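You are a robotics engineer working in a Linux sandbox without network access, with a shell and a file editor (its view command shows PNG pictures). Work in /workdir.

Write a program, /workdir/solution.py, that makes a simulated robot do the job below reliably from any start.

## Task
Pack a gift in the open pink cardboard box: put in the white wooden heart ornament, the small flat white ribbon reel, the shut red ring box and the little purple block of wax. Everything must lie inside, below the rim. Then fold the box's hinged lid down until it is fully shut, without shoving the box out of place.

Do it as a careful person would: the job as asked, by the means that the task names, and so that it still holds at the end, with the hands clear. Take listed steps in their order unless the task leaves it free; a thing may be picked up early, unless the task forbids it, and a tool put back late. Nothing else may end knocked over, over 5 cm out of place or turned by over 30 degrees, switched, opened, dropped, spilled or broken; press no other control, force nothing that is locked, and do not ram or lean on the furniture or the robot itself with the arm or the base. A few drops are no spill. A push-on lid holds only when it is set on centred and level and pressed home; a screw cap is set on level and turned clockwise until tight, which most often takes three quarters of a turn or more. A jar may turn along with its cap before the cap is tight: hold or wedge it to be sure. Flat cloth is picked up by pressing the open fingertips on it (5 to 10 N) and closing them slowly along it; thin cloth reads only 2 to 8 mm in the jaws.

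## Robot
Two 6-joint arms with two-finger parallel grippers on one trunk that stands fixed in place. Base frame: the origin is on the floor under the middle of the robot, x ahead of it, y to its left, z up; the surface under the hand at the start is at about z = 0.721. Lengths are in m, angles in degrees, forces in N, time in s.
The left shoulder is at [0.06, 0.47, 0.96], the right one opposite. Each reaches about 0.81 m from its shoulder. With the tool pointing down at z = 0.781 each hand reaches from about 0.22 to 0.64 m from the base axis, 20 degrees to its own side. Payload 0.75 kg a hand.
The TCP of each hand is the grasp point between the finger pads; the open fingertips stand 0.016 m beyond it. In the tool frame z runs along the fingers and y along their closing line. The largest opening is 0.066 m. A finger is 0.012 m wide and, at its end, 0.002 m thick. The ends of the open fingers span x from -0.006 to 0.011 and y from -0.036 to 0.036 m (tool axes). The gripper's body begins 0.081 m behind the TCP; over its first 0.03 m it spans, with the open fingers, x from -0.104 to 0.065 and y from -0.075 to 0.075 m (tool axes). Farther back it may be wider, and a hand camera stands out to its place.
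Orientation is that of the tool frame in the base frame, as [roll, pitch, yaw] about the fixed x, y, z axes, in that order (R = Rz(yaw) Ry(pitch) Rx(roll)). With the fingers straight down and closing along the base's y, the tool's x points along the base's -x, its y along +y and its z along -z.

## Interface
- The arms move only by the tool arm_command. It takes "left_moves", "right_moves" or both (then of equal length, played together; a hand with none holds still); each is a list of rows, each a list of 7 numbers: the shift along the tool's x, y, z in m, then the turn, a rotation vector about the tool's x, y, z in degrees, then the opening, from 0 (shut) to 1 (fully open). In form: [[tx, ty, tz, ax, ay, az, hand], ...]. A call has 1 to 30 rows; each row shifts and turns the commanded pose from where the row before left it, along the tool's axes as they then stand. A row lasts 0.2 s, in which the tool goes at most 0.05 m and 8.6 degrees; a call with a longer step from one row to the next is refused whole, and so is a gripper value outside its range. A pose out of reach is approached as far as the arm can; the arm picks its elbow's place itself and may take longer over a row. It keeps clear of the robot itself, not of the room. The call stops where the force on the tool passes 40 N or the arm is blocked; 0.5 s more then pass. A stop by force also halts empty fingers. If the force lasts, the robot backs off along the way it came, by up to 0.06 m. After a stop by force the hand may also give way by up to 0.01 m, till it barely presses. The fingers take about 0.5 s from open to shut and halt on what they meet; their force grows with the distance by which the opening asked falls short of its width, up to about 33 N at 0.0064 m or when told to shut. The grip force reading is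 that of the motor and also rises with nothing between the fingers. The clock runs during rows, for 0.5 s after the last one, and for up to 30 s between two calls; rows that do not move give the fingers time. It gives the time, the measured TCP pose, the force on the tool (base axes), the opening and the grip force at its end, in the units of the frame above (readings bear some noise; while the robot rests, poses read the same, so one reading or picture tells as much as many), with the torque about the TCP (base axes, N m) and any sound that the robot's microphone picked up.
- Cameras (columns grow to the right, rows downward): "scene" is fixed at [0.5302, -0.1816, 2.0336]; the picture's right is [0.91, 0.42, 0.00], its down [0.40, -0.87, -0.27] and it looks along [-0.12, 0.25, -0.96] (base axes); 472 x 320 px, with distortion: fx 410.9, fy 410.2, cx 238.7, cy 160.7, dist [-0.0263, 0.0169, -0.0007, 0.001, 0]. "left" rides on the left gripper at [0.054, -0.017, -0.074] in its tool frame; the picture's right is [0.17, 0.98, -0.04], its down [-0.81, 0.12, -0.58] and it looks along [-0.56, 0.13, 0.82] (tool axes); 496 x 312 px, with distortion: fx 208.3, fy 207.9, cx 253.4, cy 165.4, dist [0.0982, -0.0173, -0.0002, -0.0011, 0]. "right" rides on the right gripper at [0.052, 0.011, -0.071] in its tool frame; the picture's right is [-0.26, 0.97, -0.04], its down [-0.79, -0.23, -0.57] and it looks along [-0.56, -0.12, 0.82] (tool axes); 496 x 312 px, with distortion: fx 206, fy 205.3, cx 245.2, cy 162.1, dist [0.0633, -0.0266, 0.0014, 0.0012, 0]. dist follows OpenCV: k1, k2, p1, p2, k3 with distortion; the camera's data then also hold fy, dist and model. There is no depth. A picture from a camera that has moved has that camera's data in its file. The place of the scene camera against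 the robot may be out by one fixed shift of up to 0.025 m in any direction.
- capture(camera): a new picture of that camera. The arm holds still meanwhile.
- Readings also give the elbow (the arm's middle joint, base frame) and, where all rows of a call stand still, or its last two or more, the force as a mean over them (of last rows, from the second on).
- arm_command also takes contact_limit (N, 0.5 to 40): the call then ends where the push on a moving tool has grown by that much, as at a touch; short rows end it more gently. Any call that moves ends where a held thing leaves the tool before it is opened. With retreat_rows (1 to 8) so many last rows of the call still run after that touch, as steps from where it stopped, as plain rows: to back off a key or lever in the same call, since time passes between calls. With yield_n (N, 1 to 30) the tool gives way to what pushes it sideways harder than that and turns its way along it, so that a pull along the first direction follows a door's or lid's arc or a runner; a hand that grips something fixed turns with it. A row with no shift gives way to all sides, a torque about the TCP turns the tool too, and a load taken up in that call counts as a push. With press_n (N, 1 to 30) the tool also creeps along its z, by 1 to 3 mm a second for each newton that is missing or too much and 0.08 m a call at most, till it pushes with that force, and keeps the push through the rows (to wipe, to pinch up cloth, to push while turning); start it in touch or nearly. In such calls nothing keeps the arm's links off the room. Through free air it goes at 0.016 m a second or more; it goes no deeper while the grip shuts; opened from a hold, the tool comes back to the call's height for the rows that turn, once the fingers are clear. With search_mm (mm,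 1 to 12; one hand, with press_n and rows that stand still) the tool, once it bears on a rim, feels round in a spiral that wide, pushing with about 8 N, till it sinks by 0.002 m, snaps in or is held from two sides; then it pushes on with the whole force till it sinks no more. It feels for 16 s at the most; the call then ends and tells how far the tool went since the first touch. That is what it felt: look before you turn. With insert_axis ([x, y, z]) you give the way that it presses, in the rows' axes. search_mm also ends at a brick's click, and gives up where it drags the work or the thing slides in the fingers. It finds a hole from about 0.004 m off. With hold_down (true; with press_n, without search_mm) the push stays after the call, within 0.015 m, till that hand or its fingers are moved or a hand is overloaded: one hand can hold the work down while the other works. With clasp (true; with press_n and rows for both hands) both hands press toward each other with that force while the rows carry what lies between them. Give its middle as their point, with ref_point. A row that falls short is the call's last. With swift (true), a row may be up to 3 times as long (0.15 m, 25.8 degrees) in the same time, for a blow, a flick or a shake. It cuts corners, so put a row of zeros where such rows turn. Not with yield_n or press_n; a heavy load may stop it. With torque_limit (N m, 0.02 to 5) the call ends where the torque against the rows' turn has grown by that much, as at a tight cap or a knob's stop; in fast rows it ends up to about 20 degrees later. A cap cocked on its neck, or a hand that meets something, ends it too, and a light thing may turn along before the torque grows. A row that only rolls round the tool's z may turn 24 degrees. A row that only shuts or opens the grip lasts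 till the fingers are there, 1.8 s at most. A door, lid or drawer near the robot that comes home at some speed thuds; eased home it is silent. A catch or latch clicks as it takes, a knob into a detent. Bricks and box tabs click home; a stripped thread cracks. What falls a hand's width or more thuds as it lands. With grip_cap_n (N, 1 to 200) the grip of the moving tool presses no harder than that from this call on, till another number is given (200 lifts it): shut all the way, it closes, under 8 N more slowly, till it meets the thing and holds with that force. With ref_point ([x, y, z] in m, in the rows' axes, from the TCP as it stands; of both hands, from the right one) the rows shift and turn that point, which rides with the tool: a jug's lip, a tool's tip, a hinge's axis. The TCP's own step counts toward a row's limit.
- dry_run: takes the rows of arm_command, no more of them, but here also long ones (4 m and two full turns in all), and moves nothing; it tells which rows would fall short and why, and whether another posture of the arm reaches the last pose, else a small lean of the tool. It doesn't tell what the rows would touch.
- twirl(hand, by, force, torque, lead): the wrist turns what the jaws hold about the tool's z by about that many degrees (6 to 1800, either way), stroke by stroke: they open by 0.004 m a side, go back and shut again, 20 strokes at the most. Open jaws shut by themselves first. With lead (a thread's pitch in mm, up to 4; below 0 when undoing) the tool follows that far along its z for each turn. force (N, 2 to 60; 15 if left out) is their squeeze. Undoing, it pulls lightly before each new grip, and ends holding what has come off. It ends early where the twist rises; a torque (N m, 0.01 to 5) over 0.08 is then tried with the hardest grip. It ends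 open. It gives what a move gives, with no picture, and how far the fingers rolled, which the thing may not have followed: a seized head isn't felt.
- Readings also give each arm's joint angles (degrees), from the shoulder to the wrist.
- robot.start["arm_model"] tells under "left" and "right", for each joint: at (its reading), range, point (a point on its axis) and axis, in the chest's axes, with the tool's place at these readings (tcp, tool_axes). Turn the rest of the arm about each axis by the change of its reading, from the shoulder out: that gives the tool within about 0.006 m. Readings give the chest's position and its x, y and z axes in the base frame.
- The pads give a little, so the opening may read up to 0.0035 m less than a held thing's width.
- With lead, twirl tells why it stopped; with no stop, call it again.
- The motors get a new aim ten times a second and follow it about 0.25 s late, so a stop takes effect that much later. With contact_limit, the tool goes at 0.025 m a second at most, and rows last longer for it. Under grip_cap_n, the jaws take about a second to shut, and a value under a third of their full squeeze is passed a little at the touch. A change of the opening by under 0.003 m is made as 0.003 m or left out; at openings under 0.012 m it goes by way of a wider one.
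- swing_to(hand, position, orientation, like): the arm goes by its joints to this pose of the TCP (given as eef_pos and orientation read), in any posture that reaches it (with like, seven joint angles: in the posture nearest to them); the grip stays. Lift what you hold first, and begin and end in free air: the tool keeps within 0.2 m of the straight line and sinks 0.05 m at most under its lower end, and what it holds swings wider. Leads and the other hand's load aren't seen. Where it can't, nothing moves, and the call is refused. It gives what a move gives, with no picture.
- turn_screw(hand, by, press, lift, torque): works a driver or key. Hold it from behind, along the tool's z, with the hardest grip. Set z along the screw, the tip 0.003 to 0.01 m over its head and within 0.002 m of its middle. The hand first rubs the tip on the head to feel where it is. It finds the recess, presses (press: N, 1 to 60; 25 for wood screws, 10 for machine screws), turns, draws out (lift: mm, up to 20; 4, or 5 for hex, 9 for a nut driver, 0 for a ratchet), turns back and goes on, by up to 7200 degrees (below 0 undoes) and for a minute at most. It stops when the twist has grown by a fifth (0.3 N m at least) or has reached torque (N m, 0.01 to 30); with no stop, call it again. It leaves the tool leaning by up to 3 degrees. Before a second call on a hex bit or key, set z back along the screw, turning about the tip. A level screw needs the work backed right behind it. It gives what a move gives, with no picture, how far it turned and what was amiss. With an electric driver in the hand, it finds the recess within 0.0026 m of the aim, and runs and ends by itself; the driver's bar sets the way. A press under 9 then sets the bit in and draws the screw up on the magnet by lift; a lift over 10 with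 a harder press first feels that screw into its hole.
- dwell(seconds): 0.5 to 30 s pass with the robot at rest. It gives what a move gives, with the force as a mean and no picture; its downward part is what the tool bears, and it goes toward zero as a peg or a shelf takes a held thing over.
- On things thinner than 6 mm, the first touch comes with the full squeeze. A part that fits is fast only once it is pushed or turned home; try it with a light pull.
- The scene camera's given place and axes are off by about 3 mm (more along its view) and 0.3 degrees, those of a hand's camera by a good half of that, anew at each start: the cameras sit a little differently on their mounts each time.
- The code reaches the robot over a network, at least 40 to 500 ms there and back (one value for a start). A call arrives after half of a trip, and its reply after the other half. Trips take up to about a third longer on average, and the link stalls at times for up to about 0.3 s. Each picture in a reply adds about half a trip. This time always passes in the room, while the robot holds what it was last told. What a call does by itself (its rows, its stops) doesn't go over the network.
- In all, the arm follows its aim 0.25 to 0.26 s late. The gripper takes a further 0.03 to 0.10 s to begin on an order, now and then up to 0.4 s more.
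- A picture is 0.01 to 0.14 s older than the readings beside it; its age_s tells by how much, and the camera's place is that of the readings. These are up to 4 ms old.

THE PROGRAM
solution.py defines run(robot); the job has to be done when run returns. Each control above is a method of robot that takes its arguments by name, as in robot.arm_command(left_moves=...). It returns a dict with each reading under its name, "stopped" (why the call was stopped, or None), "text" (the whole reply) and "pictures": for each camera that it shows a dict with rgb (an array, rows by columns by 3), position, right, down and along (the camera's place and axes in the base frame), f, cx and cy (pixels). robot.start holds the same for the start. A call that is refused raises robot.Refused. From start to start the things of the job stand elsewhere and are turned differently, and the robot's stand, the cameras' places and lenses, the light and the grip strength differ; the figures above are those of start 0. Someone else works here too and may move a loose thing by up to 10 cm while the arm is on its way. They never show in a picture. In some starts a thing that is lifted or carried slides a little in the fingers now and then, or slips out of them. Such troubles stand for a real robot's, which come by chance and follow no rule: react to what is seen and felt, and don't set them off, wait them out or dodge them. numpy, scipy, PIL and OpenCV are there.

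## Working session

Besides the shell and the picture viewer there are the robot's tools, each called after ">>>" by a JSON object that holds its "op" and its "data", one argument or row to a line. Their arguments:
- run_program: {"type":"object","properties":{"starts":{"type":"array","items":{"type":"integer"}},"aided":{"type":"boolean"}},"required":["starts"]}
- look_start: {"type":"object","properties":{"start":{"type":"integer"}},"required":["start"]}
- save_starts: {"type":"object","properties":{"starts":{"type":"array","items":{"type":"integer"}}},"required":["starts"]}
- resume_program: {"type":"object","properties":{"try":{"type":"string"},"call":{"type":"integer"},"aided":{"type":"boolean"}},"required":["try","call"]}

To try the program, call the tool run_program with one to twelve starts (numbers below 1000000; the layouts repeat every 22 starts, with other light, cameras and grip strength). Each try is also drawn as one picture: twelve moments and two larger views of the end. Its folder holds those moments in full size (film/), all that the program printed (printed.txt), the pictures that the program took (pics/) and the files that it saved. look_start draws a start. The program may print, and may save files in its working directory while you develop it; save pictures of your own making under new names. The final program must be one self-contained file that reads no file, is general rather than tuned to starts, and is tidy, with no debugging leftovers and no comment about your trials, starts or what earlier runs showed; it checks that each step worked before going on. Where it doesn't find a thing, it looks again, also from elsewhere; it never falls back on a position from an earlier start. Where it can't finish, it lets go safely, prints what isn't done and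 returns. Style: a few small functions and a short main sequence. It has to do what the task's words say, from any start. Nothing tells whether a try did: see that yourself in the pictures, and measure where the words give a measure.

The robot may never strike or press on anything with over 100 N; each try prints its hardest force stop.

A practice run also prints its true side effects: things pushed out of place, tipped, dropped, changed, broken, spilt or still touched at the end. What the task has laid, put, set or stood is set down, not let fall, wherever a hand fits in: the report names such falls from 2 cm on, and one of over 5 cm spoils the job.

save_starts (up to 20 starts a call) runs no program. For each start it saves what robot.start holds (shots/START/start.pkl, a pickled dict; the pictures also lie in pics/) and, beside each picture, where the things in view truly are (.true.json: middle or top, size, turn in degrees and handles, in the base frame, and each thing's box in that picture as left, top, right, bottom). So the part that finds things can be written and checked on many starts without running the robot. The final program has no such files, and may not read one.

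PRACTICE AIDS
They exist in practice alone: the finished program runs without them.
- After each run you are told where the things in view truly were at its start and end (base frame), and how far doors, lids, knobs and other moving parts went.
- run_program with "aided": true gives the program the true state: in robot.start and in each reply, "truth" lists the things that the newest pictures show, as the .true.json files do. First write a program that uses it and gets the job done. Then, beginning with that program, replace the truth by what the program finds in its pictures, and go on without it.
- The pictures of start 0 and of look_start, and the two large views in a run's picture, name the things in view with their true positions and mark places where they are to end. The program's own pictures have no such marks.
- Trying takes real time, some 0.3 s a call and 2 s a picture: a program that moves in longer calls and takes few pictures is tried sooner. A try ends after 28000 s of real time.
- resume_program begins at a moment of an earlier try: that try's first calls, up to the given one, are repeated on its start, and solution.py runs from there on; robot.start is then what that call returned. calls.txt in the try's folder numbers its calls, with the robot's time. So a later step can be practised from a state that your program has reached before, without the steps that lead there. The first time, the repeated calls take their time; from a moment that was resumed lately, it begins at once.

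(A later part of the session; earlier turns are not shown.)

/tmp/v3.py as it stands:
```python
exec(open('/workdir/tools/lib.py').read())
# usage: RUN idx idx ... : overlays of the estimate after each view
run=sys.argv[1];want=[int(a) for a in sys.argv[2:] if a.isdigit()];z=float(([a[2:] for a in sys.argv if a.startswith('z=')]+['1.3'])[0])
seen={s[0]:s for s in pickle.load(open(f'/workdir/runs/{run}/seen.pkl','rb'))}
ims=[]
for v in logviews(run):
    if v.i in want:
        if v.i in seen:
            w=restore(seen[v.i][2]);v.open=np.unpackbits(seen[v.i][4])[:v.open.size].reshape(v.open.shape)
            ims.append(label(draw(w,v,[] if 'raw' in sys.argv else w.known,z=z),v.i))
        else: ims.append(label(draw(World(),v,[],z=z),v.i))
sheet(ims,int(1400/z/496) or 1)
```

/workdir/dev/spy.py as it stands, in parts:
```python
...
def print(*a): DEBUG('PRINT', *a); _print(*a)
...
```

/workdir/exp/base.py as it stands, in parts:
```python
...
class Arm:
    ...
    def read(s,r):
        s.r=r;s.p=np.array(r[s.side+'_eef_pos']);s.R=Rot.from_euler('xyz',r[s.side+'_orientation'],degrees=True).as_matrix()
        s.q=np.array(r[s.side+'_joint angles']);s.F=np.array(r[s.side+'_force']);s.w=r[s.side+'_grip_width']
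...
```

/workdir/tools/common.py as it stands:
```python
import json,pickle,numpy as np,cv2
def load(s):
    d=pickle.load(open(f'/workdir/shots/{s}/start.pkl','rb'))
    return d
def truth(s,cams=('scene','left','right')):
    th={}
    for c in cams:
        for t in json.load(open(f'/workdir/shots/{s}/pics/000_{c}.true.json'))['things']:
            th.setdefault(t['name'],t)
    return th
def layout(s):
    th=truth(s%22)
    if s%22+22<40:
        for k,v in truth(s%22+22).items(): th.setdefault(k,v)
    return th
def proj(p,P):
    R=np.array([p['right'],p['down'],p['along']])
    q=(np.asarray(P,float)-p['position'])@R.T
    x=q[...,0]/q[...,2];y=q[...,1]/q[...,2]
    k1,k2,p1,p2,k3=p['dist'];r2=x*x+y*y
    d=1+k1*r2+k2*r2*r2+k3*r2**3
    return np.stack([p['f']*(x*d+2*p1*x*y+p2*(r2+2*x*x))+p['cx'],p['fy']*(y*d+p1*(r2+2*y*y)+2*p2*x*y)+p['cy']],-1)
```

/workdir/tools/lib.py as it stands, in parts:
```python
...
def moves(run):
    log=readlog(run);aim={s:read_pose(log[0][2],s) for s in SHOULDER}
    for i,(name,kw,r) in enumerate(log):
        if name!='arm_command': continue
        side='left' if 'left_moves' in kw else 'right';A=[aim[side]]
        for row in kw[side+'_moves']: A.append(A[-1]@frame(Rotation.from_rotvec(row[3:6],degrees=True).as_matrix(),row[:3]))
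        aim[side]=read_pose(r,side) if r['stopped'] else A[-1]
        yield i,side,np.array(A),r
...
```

>>> {"op": "run_program", "data": {
  "starts": [4,14,3,13,17,18],
  "aided": true
}}

```text
start 4: the program ran to its end; ended at 386 s after 168 calls; force stops 0; side effects: none; picture: runs/019_start4/film.png
truly, at the start (base frame, m): heart ornament middle [0.548, 0.078, 0.757], turned -125.0 degrees; shoe box middle [0.448, 0.37, 0.763], turned -81.0 degrees; ribbon reel middle [0.404, 0.036, 0.723], turned 15.0 degrees; ring box middle [0.338, 0.092, 0.726], turned -55.0 degrees; wax melt middle [0.246, 0.199, 0.723], turned 41.0 degrees; shoe box lid middle [0.631, 0.398, 0.958], turned to 105.0 degrees (shut 0.0, open 105.0)
truly, at the end (base frame, m): shoe box middle [0.45, 0.37, 0.763], turned -81.0 degrees; shoe box lid middle [0.443, 0.369, 0.812], turned to -0.0 degrees (shut 0.0, open 105.0)
truly, parts that move: shoe box lid turns from 0 (shut) to 105 (open) degrees: 105 at the start, -0 to 105 on the way, -0 at the end; ring box lid turns from 0 (shut) to 105 (open) degrees: -0 at the start, -0 to -0 on the way, -0 at the end; label printer lid turns from 0 (shut) to 105 (open) degrees: -0 at the start, -0 to -0 on the way, -0 at the end; punch lever turns from 0 (shut) to 35 (open) degrees: -0 at the start, -0 to -0 on the way, -0 at the end; counting money box lid turns from 0 (shut) to 105 (open) degrees: -0 at the start, -0 to -0 on the way, -0 at the end; punch ram slides from 0 (shut) to 16 (open) mm: -0 at the start, -0 to -0 on the way, -0 at the end; label printer print button slides from 0 (shut) to 3 (open) mm: -0 at the start, -0 to -0 on the way, -0 at the end; label printer power button slides from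 0 (shut) to 3 (open) mm: -0 at the start, -0 to -0 on the way, -0 at the end

start 14: the program ran to its end; ended at 1056 s after 358 calls; force stops 10, the hardest at 40 N; side effects: shoe box was pushed out of place; wood heart was dropped, not set down; heart ornament was let fall 10 cm into its place; picture: runs/019_start14/film.png
truly, at the start (base frame, m): heart ornament middle [0.403, -0.208, 0.763], turned -142.0 degrees; shoe box middle [0.445, 0.147, 0.77], turned -163.0 degrees; ribbon reel middle [0.335, -0.058, 0.729], turned -149.0 degrees; ring box middle [0.29, 0.052, 0.732], turned 159.0 degrees; wax melt middle [0.267, 0.142, 0.729], turned 56.0 degrees; shoe box lid middle [0.498, -0.031, 0.964], turned to 105.0 degrees (shut 0.0, open 105.0); punch lever middle [0.359, -0.391, 0.92], turned to -0.0 degrees (shut 0.0, open 35.0); punch ram middle [0.355, -0.342, 0.81], slid to -0.0 (shut 0.0, open 0.016); leather punch press middle [0.358, -0.38, 0.783], turned 5.0 degrees; label printer lid middle [0.475, -0.272, 0.792], turned to -0.0 degrees (shut 0.0, open 105.0)
truly, at the end (base frame, m): heart ornament middle [0.591, -0.152, 0.732], turned 35.0 degrees; shoe box middle [0.419, 0.081, 0.77], turned -165.0 degrees; ribbon reel middle [0.324, -0.159, 0.729], turned 162.0 degrees; wax melt middle [0.267, 0.142, 0.729], turned 56.0 degrees; shoe box lid middle [0.417, 0.088, 0.819], turned to -0.0 degrees (shut 0.0, open 105.0); punch lever middle [0.355, -0.393, 0.92], turned to -0.0 degrees (shut 0.0, open 35.0); punch ram middle [0.352, -0.344, 0.81], slid to -0.0 (shut 0.0, open 0.016)
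truly, parts that move: shoe box lid turns from 0 (shut) to 105 (open) degrees: 105 at the start, -0 to 105 on the way, -0 at the end; punch lever turns from 0 (shut) to 35 (open) degrees: -0 at the start, -0 to -0 on the way, -0 at the end; punch ram slides from 0 (shut) to 16 (open) mm: -0 at the start, -0 to -0 on the way, -0 at the end; label printer lid turns from 0 (shut) to 105 (open) degrees: -0 at the start, -0 to -0 on the way, -0 at the end; ring box lid turns from 0 (shut) to 105 (open) degrees: -0 at the start, -0 to -0 on the way, -0 at the end; counting money box lid turns from 0 (shut) to 105 (open) degrees: -0 at the start, -0 to -0 on the way, -0 at the end; label printer power button slides from 0 (shut) to 3 (open) mm: -0 at the start, -0 to -0 on the way, -0 at the end; bobble remover power slides from 0 (shut) to 14 (open) mm: -0 at the start, -0 to -0 on the way, -0 at the end
Trouble: the box has moved
Trouble: the box has moved
Trouble: the heart does not get down to its place
Trouble: stopped in row 13 (right hand): the force on the tool passed its limit at 40 N (the readings are from after the stop); the commanded pose is now the measured one
Trouble: stopped in row 11 (right hand): the force on the tool passed its limit at 40 N (the readings are from after the stop); the commanded pose is now the measured one
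Trouble: the heart slipped out of the fingers
Trouble: stopped in row 11 (right hand): the force on the tool passed its limit at 40 N (the readings are from after the stop); the commanded pose is now the measured one
Trouble: the box has moved
Not done: the lid is open, and these are not known to be packed: heart, reel, ring box, wax

start 3: the program ran to its end; ended at 1589 s after 460 calls; force stops 0; side effects: wood heart was dropped, not set down; heart ornament was let fall 7 cm into its place; picture: runs/019_start3/film.png
truly, at the start (base frame, m): heart ornament middle [0.304, -0.205, 0.754], turned -34.0 degrees; shoe box middle [0.566, 0.026, 0.76], turned -140.0 degrees; ribbon reel middle [0.284, -0.124, 0.719], turned -13.0 degrees; ring box middle [0.306, 0.006, 0.722], turned 65.0 degrees; wax melt middle [0.29, 0.141, 0.719], turned -40.0 degrees; shoe box lid middle [0.685, -0.116, 0.955], turned to 105.0 degrees (shut 0.0, open 105.0); punch lever middle [0.326, -0.447, 0.91], turned to -0.0 degrees (shut 0.0, open 35.0)
truly, at the end (base frame, m): heart ornament middle [0.482, -0.278, 0.754], turned -170.0 degrees; shoe box middle [0.566, 0.025, 0.76], turned -140.0 degrees; ribbon reel middle [0.576, 0.068, 0.723], turned 80.0 degrees; ring box middle [0.509, 0.039, 0.726], turned 85.0 degrees; wax melt middle [0.515, 0.088, 0.723], turned 100.0 degrees; shoe box lid middle [0.685, -0.116, 0.955], turned to 105.0 degrees (shut 0.0, open 105.0); punch lever middle [0.326, -0.447, 0.91], turned to -0.0 degrees (shut 0.0, open 35.0)
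truly, parts that move: shoe box lid turns from 0 (shut) to 105 (open) degrees: 105 at the start, 105 to 105 on the way, 105 at the end; punch lever turns from 0 (shut) to 35 (open) degrees: -0 at the start, -0 to -0 on the way, -0 at the end; punch ram slides from 0 (shut) to 16 (open) mm: -0 at the start, -0 to -0 on the way, -0 at the end; ring box lid turns from 0 (shut) to 105 (open) degrees: -0 at the start, -0 to -0 on the way, -0 at the end; counting money box lid turns from 0 (shut) to 105 (open) degrees: -0 at the start, -0 to -0 on the way, -0 at the end; label printer lid turns from 0 (shut) to 105 (open) degrees: -0 at the start, -0 to -0 on the way, -0 at the end; bobble remover power slides from 0 (shut) to 14 (open) mm: -0 at the start, -0 to -0 on the way, -0 at the end; label printer power button slides from 0 (shut) to 3 (open) mm: -0 at the start, -0 to -0 on the way, -0 at the end
Trouble: the heart slipped out of the fingers
Trouble: not packed: heart
Trouble: not packed: heart
Trouble: not packed: heart
Trouble: not packed: heart
Trouble: not packed: heart
Trouble: not packed: heart
Trouble: not packed: heart
Not done: the lid is open, and these are not known to be packed: heart

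start 13: the program ran to its end; ended at 487 s after 200 calls; force stops 0; side effects: none; picture: runs/019_start13/film.png
truly, at the start (base frame, m): heart ornament middle [0.269, -0.24, 0.766], turned 57.0 degrees; shoe box middle [0.59, -0.104, 0.773], turned 42.0 degrees; ribbon reel middle [0.359, 0.031, 0.732], turned 157.0 degrees; ring box middle [0.322, -0.141, 0.735], turned -134.0 degrees; wax melt middle [0.307, -0.042, 0.732], turned -103.0 degrees; shoe box lid middle [0.465, 0.033, 0.967], turned to 105.0 degrees (shut 0.0, open 105.0); punch lever middle [0.305, -0.475, 0.923], turned to -0.0 degrees (shut 0.0, open 35.0)
truly, at the end (base frame, m): heart ornament middle [0.655, -0.16, 0.77], turned -135.0 degrees; shoe box middle [0.59, -0.104, 0.773], turned 43.0 degrees; ribbon reel middle [0.563, -0.018, 0.736], turned -107.0 degrees; ring box middle [0.558, -0.103, 0.739], turned 147.0 degrees; wax melt middle [0.62, -0.079, 0.736], turned -63.0 degrees; shoe box lid middle [0.595, -0.109, 0.822], turned to -0.0 degrees (shut 0.0, open 105.0); punch lever middle [0.305, -0.475, 0.923], turned to -0.0 degrees (shut 0.0, open 35.0); punch ram middle [0.308, -0.427, 0.813], slid to -0.0 (shut 0.0, open 0.016)
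truly, parts that move: shoe box lid turns from 0 (shut) to 105 (open) degrees: 105 at the start, -0 to 105 on the way, -0 at the end; punch lever turns from 0 (shut) to 35 (open) degrees: -0 at the start, -0 to -0 on the way, -0 at the end; punch ram slides from 0 (shut) to 16 (open) mm: -0 at the start, -0 to -0 on the way, -0 at the end; ring box lid turns from 0 (shut) to 105 (open) degrees: -0 at the start, -0 to -0 on the way, -0 at the end; label printer lid turns from 0 (shut) to 105 (open) degrees: -0 at the start, -0 to -0 on the way, -0 at the end; counting money box lid turns from 0 (shut) to 105 (open) degrees: -0 at the start, -0 to -0 on the way, -0 at the end; bobble remover power slides from 0 (shut) to 14 (open) mm: -0 at the start, -0 to -0 on the way, -0 at the end; label printer print button slides from 0 (shut) to 3 (open) mm: -0 at the start, -0 to -0 on the way, -0 at the end
Trouble: the reel is not where it was

start 17: the program ran to its end; ended at 477 s after 197 calls; force stops 0; side effects: none; picture: runs/019_start17/film.png
truly, at the start (base frame, m): heart ornament middle [0.28, -0.248, 0.764], turned -68.0 degrees; shoe box middle [0.535, -0.014, 0.77], turned -25.0 degrees; ribbon reel middle [0.303, -0.124, 0.729], turned 83.0 degrees; ring box middle [0.356, -0.043, 0.732], turned 41.0 degrees; wax melt middle [0.317, 0.147, 0.729], turned 97.0 degrees; shoe box lid middle [0.613, 0.154, 0.964], turned to 105.0 degrees (shut 0.0, open 105.0)
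truly, at the end (base frame, m): heart ornament middle [0.537, -0.095, 0.768], turned -145.0 degrees; shoe box middle [0.536, -0.013, 0.77], turned -25.0 degrees; ribbon reel middle [0.574, 0.007, 0.733], turned 74.0 degrees; ring box middle [0.481, -0.054, 0.736], turned 66.0 degrees; wax melt middle [0.534, 0.055, 0.733], turned -114.0 degrees; shoe box lid middle [0.533, -0.02, 0.819], turned to -0.0 degrees (shut 0.0, open 105.0); punch lever middle [0.284, -0.508, 0.92], turned to -0.0 degrees (shut 0.0, open 35.0); punch ram middle [0.287, -0.459, 0.81], slid to -0.0 (shut 0.0, open 0.016); leather punch press middle [0.285, -0.497, 0.783], turned -3.0 degrees; label printer lid middle [0.431, -0.406, 0.792], turned to -0.0 degrees (shut 0.0, open 105.0)
truly, parts that move: shoe box lid turns from 0 (shut) to 105 (open) degrees: 105 at the start, -0 to 105 on the way, -0 at the end; punch lever turns from 0 (shut) to 35 (open) degrees: -0 at the start, -0 to -0 on the way, -0 at the end; punch ram slides from 0 (shut) to 16 (open) mm: -0 at the start, -0 to -0 on the way, -0 at the end; label printer lid turns from 0 (shut) to 105 (open) degrees: -0 at the start, -0 to -0 on the way, -0 at the end; ring box lid turns from 0 (shut) to 105 (open) degrees: -0 at the start, -0 to -0 on the way, -0 at the end; counting money box lid turns from 0 (shut) to 105 (open) degrees: -0 at the start, -0 to -0 on the way, -0 at the end; bobble remover power slides from 0 (shut) to 14 (open) mm: -0 at the start, -0 to -0 on the way, -0 at the end; cordless clothes steamer power slides from 0 (shut) to 14 (open) mm: 0 at the start, 0 to 0 on the way, 0 at the end

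start 18: the program ran to its end; ended at 592 s after 229 calls; force stops 0; side effects: none; picture: runs/019_start18/film.png
truly, at the start (base frame, m): heart ornament middle [0.377, -0.095, 0.756], turned -40.0 degrees; shoe box middle [0.615, 0.099, 0.762], turned 180.0 degrees; ribbon reel middle [0.333, 0.159, 0.722], turned 64.0 degrees; ring box middle [0.344, 0.25, 0.725], turned 145.0 degrees; wax melt middle [0.466, 0.254, 0.722], turned 136.0 degrees; shoe box lid middle [0.615, -0.078, 0.959], turned to 101.9 degrees (shut 0.0, open 105.0); punch lever middle [0.362, -0.325, 0.912], turned to -0.0 degrees (shut 0.0, open 35.0); punch ram middle [0.361, -0.277, 0.803], slid to -0.0 (shut 0.0, open 0.016)
truly, at the end (base frame, m): shoe box middle [0.615, 0.099, 0.762], turned 180.0 degrees; shoe box lid middle [0.615, 0.106, 0.811], turned to -0.0 degrees (shut 0.0, open 105.0); punch lever middle [0.362, -0.325, 0.912], turned to -0.0 degrees (shut 0.0, open 35.0)
truly, parts that move: shoe box lid turns from 0 (shut) to 105 (open) degrees: 101.9 at the start, 0 to 101.9 on the way, -0 at the end; punch lever turns from 0 (shut) to 35 (open) degrees: -0 at the start, -0 to -0 on the way, -0 at the end; punch ram slides from 0 (shut) to 16 (open) mm: -0 at the start, -0 to -0 on the way, -0 at the end; ring box lid turns from 0 (shut) to 105 (open) degrees: -0 at the start, -0 to -0 on the way, -0 at the end; label printer lid turns from 0 (shut) to 105 (open) degrees: -0 at the start, -0 to -0 on the way, -0 at the end; counting money box lid turns from 0 (shut) to 105 (open) degrees: -0 at the start, -0 to -0 on the way, -0 at the end; label printer print button slides from 0 (shut) to 3 (open) mm: -0 at the start, -0 to -0 on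 the way, -0 at the end; bobble remover power slides from 0 (shut) to 14 (open) mm: -0 at the start, -0 to -0 on the way, -0 at the end
Trouble: the box has moved
Trouble: the box has moved
```

```bash
cd /workdir; (tail -n +9 /tmp/f0.txt; tail -n +11 /tmp/f1.txt) | sed "s/'//g; s/:1.0//g"; grep -B12 -A3 "PRINT" runs/fake_start12/notes.txt | cut -c1-130; python3 tools/brief.py 019_
```

```text
Trouble: not packed: heart, reel, ring box, wax
Trouble: not packed: heart, reel, ring box, wax
Trouble: the box has moved
Trouble: not packed: heart, ring box, wax
Trouble: not packed: heart, ring box, wax
Trouble: not packed: heart, wax
Trouble: not packed: wax
Trouble: not packed: wax
Not done: the lid is open, and these are not known to be packed: wax
[14] in [heart, reel, ring box] lid 105 t 1048 cpu 859 plans []
[16] in [heart, reel, ring box, wax] lid -0 t 498 cpu 91 plans []
[18] in [heart, reel, ring box, wax] lid -0 t 361 cpu 80 plans []
[20] in [heart, reel, ring box, wax] lid -0 t 365 cpu 78 plans [reel right 0.0871 0.96 10]
Trouble: the box has moved
Trouble: the box has moved
Trouble: the box has moved
Trouble: the box has moved
Trouble: the reel is not where it was
Trouble: the box has moved
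Trouble: the box has moved
Trouble: the box has moved
Not done: the lid is open, and these are not known to be packed: wax
[21] in [heart, reel, ring box] lid 105 t 818 cpu 402 plans []
[18] see r box:0.84 lid:0.34 fing:0.90 lid 103.9
[18] route 0.0292 0.157 0.157
[20] see r box:0.85 lid:0.60 wax:0.11 fing:0.86 lid 104.1
[20] see r box:0.86 lid:0.60 wax:0.12 fing:0.86 lid 104.2
[20] locate wax [0.36 0.26 0.02] [2.5, -0.1]
[20] locate ring box [0.34 0.18 0.8 ] [9.7, 6.7]
[20] locate reel [0.36 0.09 0.03] [8.5, 1.0]
[20] locate heart [ 0.35 -0.05  1.09] [12.2, -0.5, -0.8]
[20] plan heart left 0.549 0.237 48
[20] route 0.0521 0.0521 8.9e-11
[21] route 8.77e-11 0.000201 0.000201
[23] strayed? box [ 8.19 17.14  0.26] 9.82 7.88
[23] PRINT Trouble: the box has moved
[23] route 0.000368 0.000368 8.9e-11
[25] locate box [0.6  0.09 1.16] [10.4]
[25] locate ring box [0.34 0.2  0.77] [3.3, 2.9]
019_start3 hear/r30(0.3,0.5) <30 stopped in row 12 (right hand): the held thing left the tool; the comm> 
    [30] !!Trouble: the heart slipped out of the fingers reel/l30(0.3,0.1) ring/l20(0.2,0.2) wax/l0(0.2,0.3) 
    [166] !!Trouble: not packed: heart 
    [216] !!Trouble: not packed: heart 
    [264] !!Trouble: not packed: heart 
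    [316] !!Trouble: not packed: heart 
    [363] !!Trouble: not packed: heart 
    [411] !!Trouble: not packed: heart 
    [459] !!Trouble: not packed: heart 
    [459] !!Not done: the lid is open, and these are not known to be packed: heart calls 460Traceback (most recent call last):
  File "/workdir/tools/brief.py", line 17, in <module>
    elif t.startswith('stroke'): out.append('S'+t.split()[1][0]+t[t.rindex('['):].replace(' ','_').replace('__','_'))
                                                                  ~~~~~~~~^^^^^
ValueError: substring not found
```

```bash
cd /workdir; sed -i "s/elif t.startswith('stroke'):/elif t.startswith('stroke') and 'cost' not in t:/" tools/brief.py; grep -v "route\|locate [wr]\| see " runs/019_start14/notes.txt | cut -c1-125 | head -48; echo; grep "strayed\|PRINT\|TRUE.*box\|see s\|locate box" runs/019_start18/notes.txt | cut -c1-110 | head -14
```

```text
[1] TRUE hear 403 -208 763 -142 0; box 445 147 770 -163 0; ribb 335 -58 729 -149 0; ring 290 52 732 159 0; wax  267 142 729 5
[3] locate box [0.44 0.15 4.99] [6.4]
[20] locate heart [ 0.4  -0.21  0.67] [5.6, 1.4, 1.9]
[20] plan heart right 0.552 0.218 30
[22] strayed? box [-0.46  2.33 -0.1 ] 6.67 5.31
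[25] strayed? box [-0.79  3.03 -0.45] 6.81 5.25
[28] at grip [ 0.26 -1.07 -1.17]
[29] TRUE hear 404 -210 765 -142 11
[29] grip heart 0.017 33.8
[30] TRUE hear 406 -210 889 -141 11
[31] strayed? box [-0.48  3.65 -0.36] 6.68 5.35
[32] TRUE hear 429 -37 929 -8 5; box 442 148 770 -164 0; lid 69
[33] TRUE hear 425 49 924 16 1; lid 43
[34] strayed? box [18.61 -2.45 -7.93] 3.57 -0.427
[34] PRINT Trouble: the box has moved
[36] TRUE hear 484 -121 925 -30 1
[39] TRUE hear 484 -121 916 -30 0
[40] TRUE hear 482 -123 915 -30 1
[41] TRUE hear 482 -122 912 -30 1
[42] TRUE hear 482 -122 806 -30 1
[43] TRUE hear 484 -122 794 -30 0
[43] lower 30.2 [ 0.34 -0.14 28.88] [-4.3, -6.6, 2.8]
[44] TRUE hear 484 -122 786 -30 0
[44] lower 20.1 [ 0.13 -0.54 20.7 ] [-2.1, -2.4, 4.4]
[45] TRUE hear 484 -120 776 -30 1
[45] lower 10.1 [ 0.4   1.84 10.22] [-0.9, -0.3, 3.8]
[46] TRUE hear 483 -122 766 -30 1
[46] lower 0 [-0.29  0.3   0.87] [2.5, 5.6, 4.9]
[46] at place [-0.29  0.3   0.87] 0.017
[47] TRUE hear 483 -121 763 -30 0
[52] locate box [0.44 0.14 1.85] [4.6]
[55] TRUE box 402 63 770 -165 0; ribb 316 -70 729 -165 0; ring 279 44 732 150 0
[69] locate heart [ 0.49 -0.12  2.61] [4.4, 0.3, 1.3]
[75] TRUE lid 3
[87] locate heart [ 0.49 -0.13  2.6 ] [8.6, 0.6, 0.8]
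[87] plan heart right 0.331 0.505 20
[89] strayed? box [-35.96 -62.97  -1.51] 4.38 -9.22
[89] PRINT Trouble: the box has moved
[91] locate box [0.41 0.05 4.95] [4.6]
[108] locate heart [ 0.48 -0.13  2.6 ] [4.4, 0.9, 1.8]
[108] plan heart right 0.169 0.254 20
[117] at grip [ 0.67  0.46 -0.43]
[118] TRUE hear 484 -120 764 -29 2
[118] grip heart 0.0171 33.1
[119] TRUE hear 478 -121 886 -30 2
[121] TRUE hear 354 -123 937 105 5
[122] TRUE hear 361 78 923 -145 2
[125] TRUE hear 363 75 909 -145 1

[1] TRUE hear 377 -95 756 -40 0; box 615 99 762 180 0; ribb 333 159 722 64 0; ring 344 250 725 145 0; wax  466
[3] locate box [0.61 0.09 1.58] [9.8]
[3] see s box:0.79 lid:0.61 wax:0.78 ring:0.88 lid 101.4
[76] strayed? box [-2.39  0.69 -0.  ] 11.2 8.76
[79] strayed? box [-2.22  0.4   0.31] 11.2 9.19
[85] strayed? box [-2.14  0.04  0.8 ] 11.1 8.89
[88] strayed? box [-2.02  0.17  0.95] 7.99 6.36
[104] strayed? box [-1.52 -0.42  0.94] 11 9.72
[107] strayed? box [-1.68  0.06  0.5 ] 11 9.68
[115] strayed? box [-1.82 -0.05  1.16] 11.3 9.65
[117] strayed? box [ -2.04 -60.47   0.39] 7.04 5.73
[117] PRINT Trouble: the box has moved
[120] strayed? box [-0.1  61.06  0.06] 11 6.78
[120] PRINT Trouble: the box has moved
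```

View /workdir/runs/019_start14/film.png

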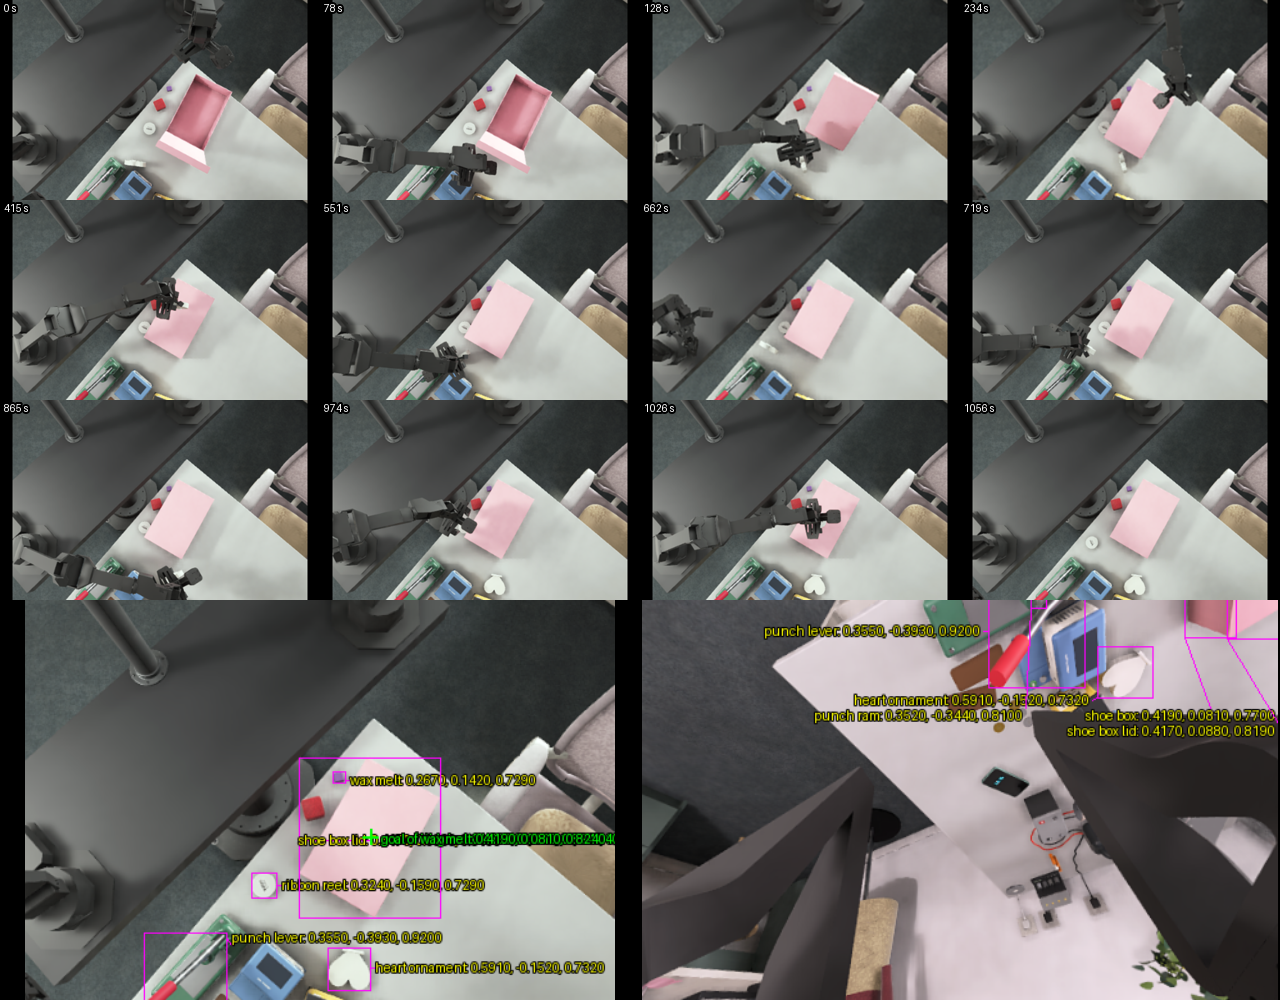

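```bash
cd /workdir; for s in 12 14 21; do echo == $s; grep "strayed\|PRINT\|see s\|locate box" runs/fake_start$s/notes.txt | cut -c1-110 | head -7; done; grep " see " runs/fake_start12/notes.txt | head -9; python3 /tmp/v3.py fake_start12 3 z=1.3; cp view/a.png /tmp/a1.png; python3 /tmp/v3.py fake_start21 3 z=1.3;  python3 -c "
import cv2,numpy as np;cv2.imwrite('view/a.png',np.hstack([cv2.imread('/tmp/a1.png'),cv2.imread('view/a.png')]))"
```

```text
== 12
[3] locate box [0.59 0.06 1.15] [12.1]
[3] see s box:0.82 lid:0.83 ring:0.92 wax:0.84 lid 100.7
[23] strayed? box [ 8.19 17.14  0.26] 9.82 7.88
[23] PRINT Trouble: the box has moved
[25] locate box [0.6  0.09 1.16] [10.4]
[25] see s lid:0.32 box:0.87 ring:0.92 wax:0.83 lid 104.1
[56] strayed? box [1.83 3.28 0.11] 10.8 9.56
== 14
[3] locate box [0.45 0.13 1.86] [10.3]
[3] see s box:0.78 lid:0.71 ring:0.93 wax:0.84 lid 98.7
[41] PRINT Trouble: not packed: heart, reel, ring box, wax
[43] locate box [0.45 0.12 1.86] [8.8]
[43] see s lid:0.70 box:0.79 ring:0.93 wax:0.84 lid 100.4
[78] PRINT Trouble: not packed: heart, reel, ring box, wax
[80] locate box [0.44 0.16 1.87] [8.4]
== 21
[3] locate box [ 0.51 -0.01  4.99] [10.8]
[3] see s box:0.66 lid:0.78 wax:0.83 ring:0.92 lid 100.3
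[23] strayed? box [  4.18 -17.41   0.43] 8.47 5.29
[23] PRINT Trouble: the box has moved
[25] locate box [ 0.51 -0.03  5.  ] [8.0]
[25] see s lid:0.77 box:0.66 wax:0.83 ring:0.39 lid 101.5
[44] strayed? box [  3.94 -19.1   -0.08] 9.42 7.91
[3] see s box:0.82 lid:0.83 ring:0.92 wax:0.84 lid 100.7
[5] see l box:0.80 lid:0.86 ring:0.34 fing:0.81 lid 101.3
[7] see l box:0.85 lid:0.88 fing:0.88 lid 102.0
[9] see l box:0.84 lid:0.86 ring:0.14 wax:0.21 fing:0.84 lid 102.9
[11] see l box:0.82 lid:0.79 fing:0.89 lid 103.6
[14] see r box:0.83 lid:0.69 wax:0.17 fing:0.80 lid 103.7
[16] see r box:0.81 lid:0.80 fing:0.87 lid 103.8
[18] see r box:0.84 lid:0.34 fing:0.90 lid 103.9
[20] see r box:0.85 lid:0.60 wax:0.11 fing:0.86 lid 104.1
```

View /workdir/view/a.png

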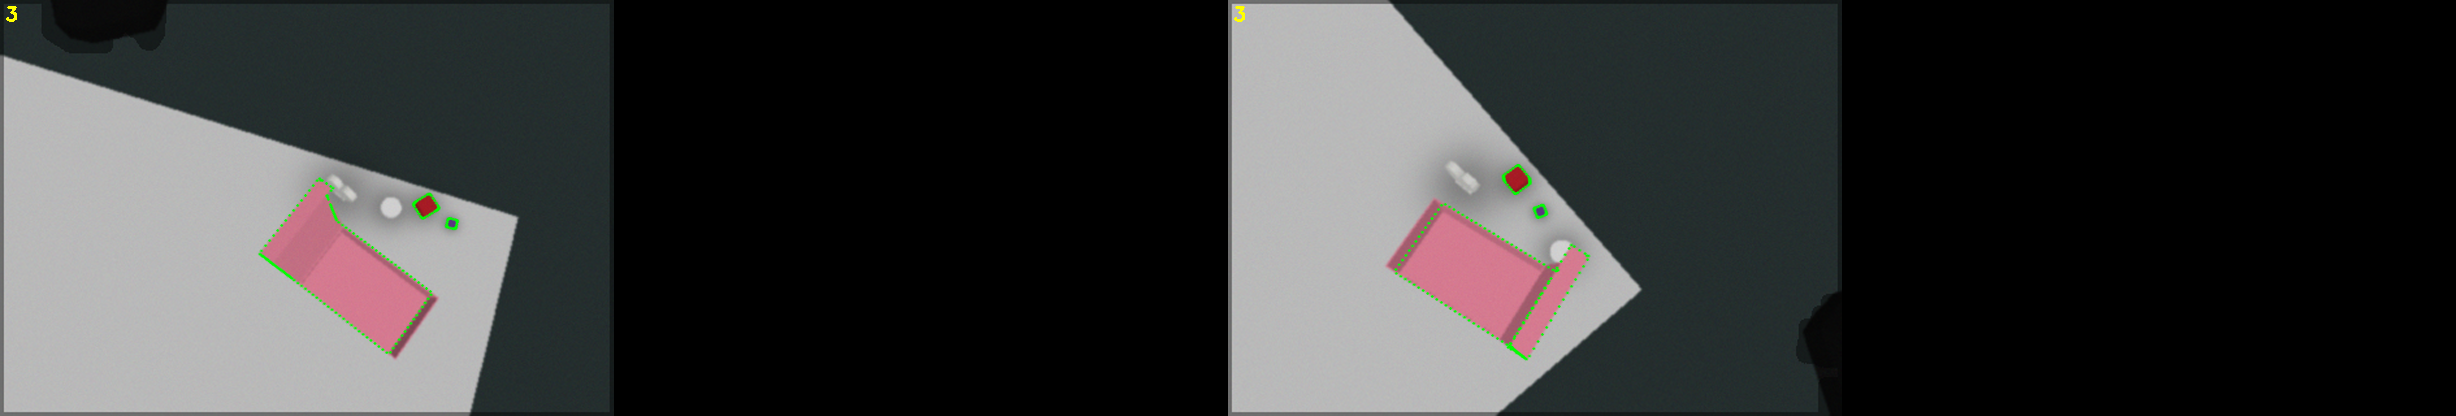

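```bash
cd /workdir; grep "TRUE.*hear\|locate heart\|plan heart\|ROBOT\|grip heart" runs/019_start3/notes.txt | cut -c1-130 | head -16; grep "^\[30\]\|^\[29\]" runs/019_start3/notes.txt | cut -c1-100; python3 - <<'E'
exec(open('/workdir/tools/lib.py').read())
for i,side,A,r in moves('019_start3'):
    if i==30: print(A[::3,:3,3])
E
```

```text
[1] TRUE hear 304 -205 754 -34 0; box 566 26 760 -140 0; ribb 284 -124 719 -13 0; ring 306 6 722 65 0; wax  290 141 719 -40 0; lid
[20] locate heart [ 0.3  -0.2   2.55] [11.4, -0.1, 1.3]
[20] plan heart right 0.342 0.451 30
[29] grip heart 0.0171 25.5
[30] ROBOT stopped in row 12 (right hand): the held thing left the tool; the commanded pose is now the measured one ['heard: thud'
[30] TRUE hear 482 -278 754 -170 180
[52] locate heart [ 0.29 -0.59  1.37] [0.6, 0.1, 0.6]
[70] locate heart [ 0.81 -0.58  2.52] [0.5, -0.8, 0.7]
[70] locate heart [ 0.72 -0.    2.16] [-4.2, -8.1, -3.9]
[185] locate heart [ 0.82 -0.57  2.71] [0.6, 0.0, 1.1]
[203] locate heart [ 0.84 -0.64  2.1 ] [-0.1, -0.6, 0.6]
[203] locate heart [ 0.72 -0.03  1.88] [-4.4, -8.7, -5.6]
[235] locate heart [ 0.29 -0.61  1.51] [0.3, 0.4, 0.1]
[253] locate heart [0.31 0.25 3.09] [0.7, 0.5, 0.1]
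[253] locate heart [0.43 0.11 0.98] [-5.1, -8.6, -6.1]
[283] locate heart [ 0.32 -0.59  1.58] [1.3, -0.1, 0.5]
[29] grip heart 0.0171 25.5
[30] ROBOT stopped in row 12 (right hand): the held thing left the tool; the commanded pose is now t
[30] TRUE hear 482 -278 754 -170 180
[30] PRINT Trouble: the heart slipped out of the fingers
[[ 0.31 -0.21  0.77]
 [ 0.32 -0.21  0.79]
 [ 0.34 -0.23  0.83]
 [ 0.35 -0.24  0.87]
 [ 0.37 -0.25  0.9 ]]
```

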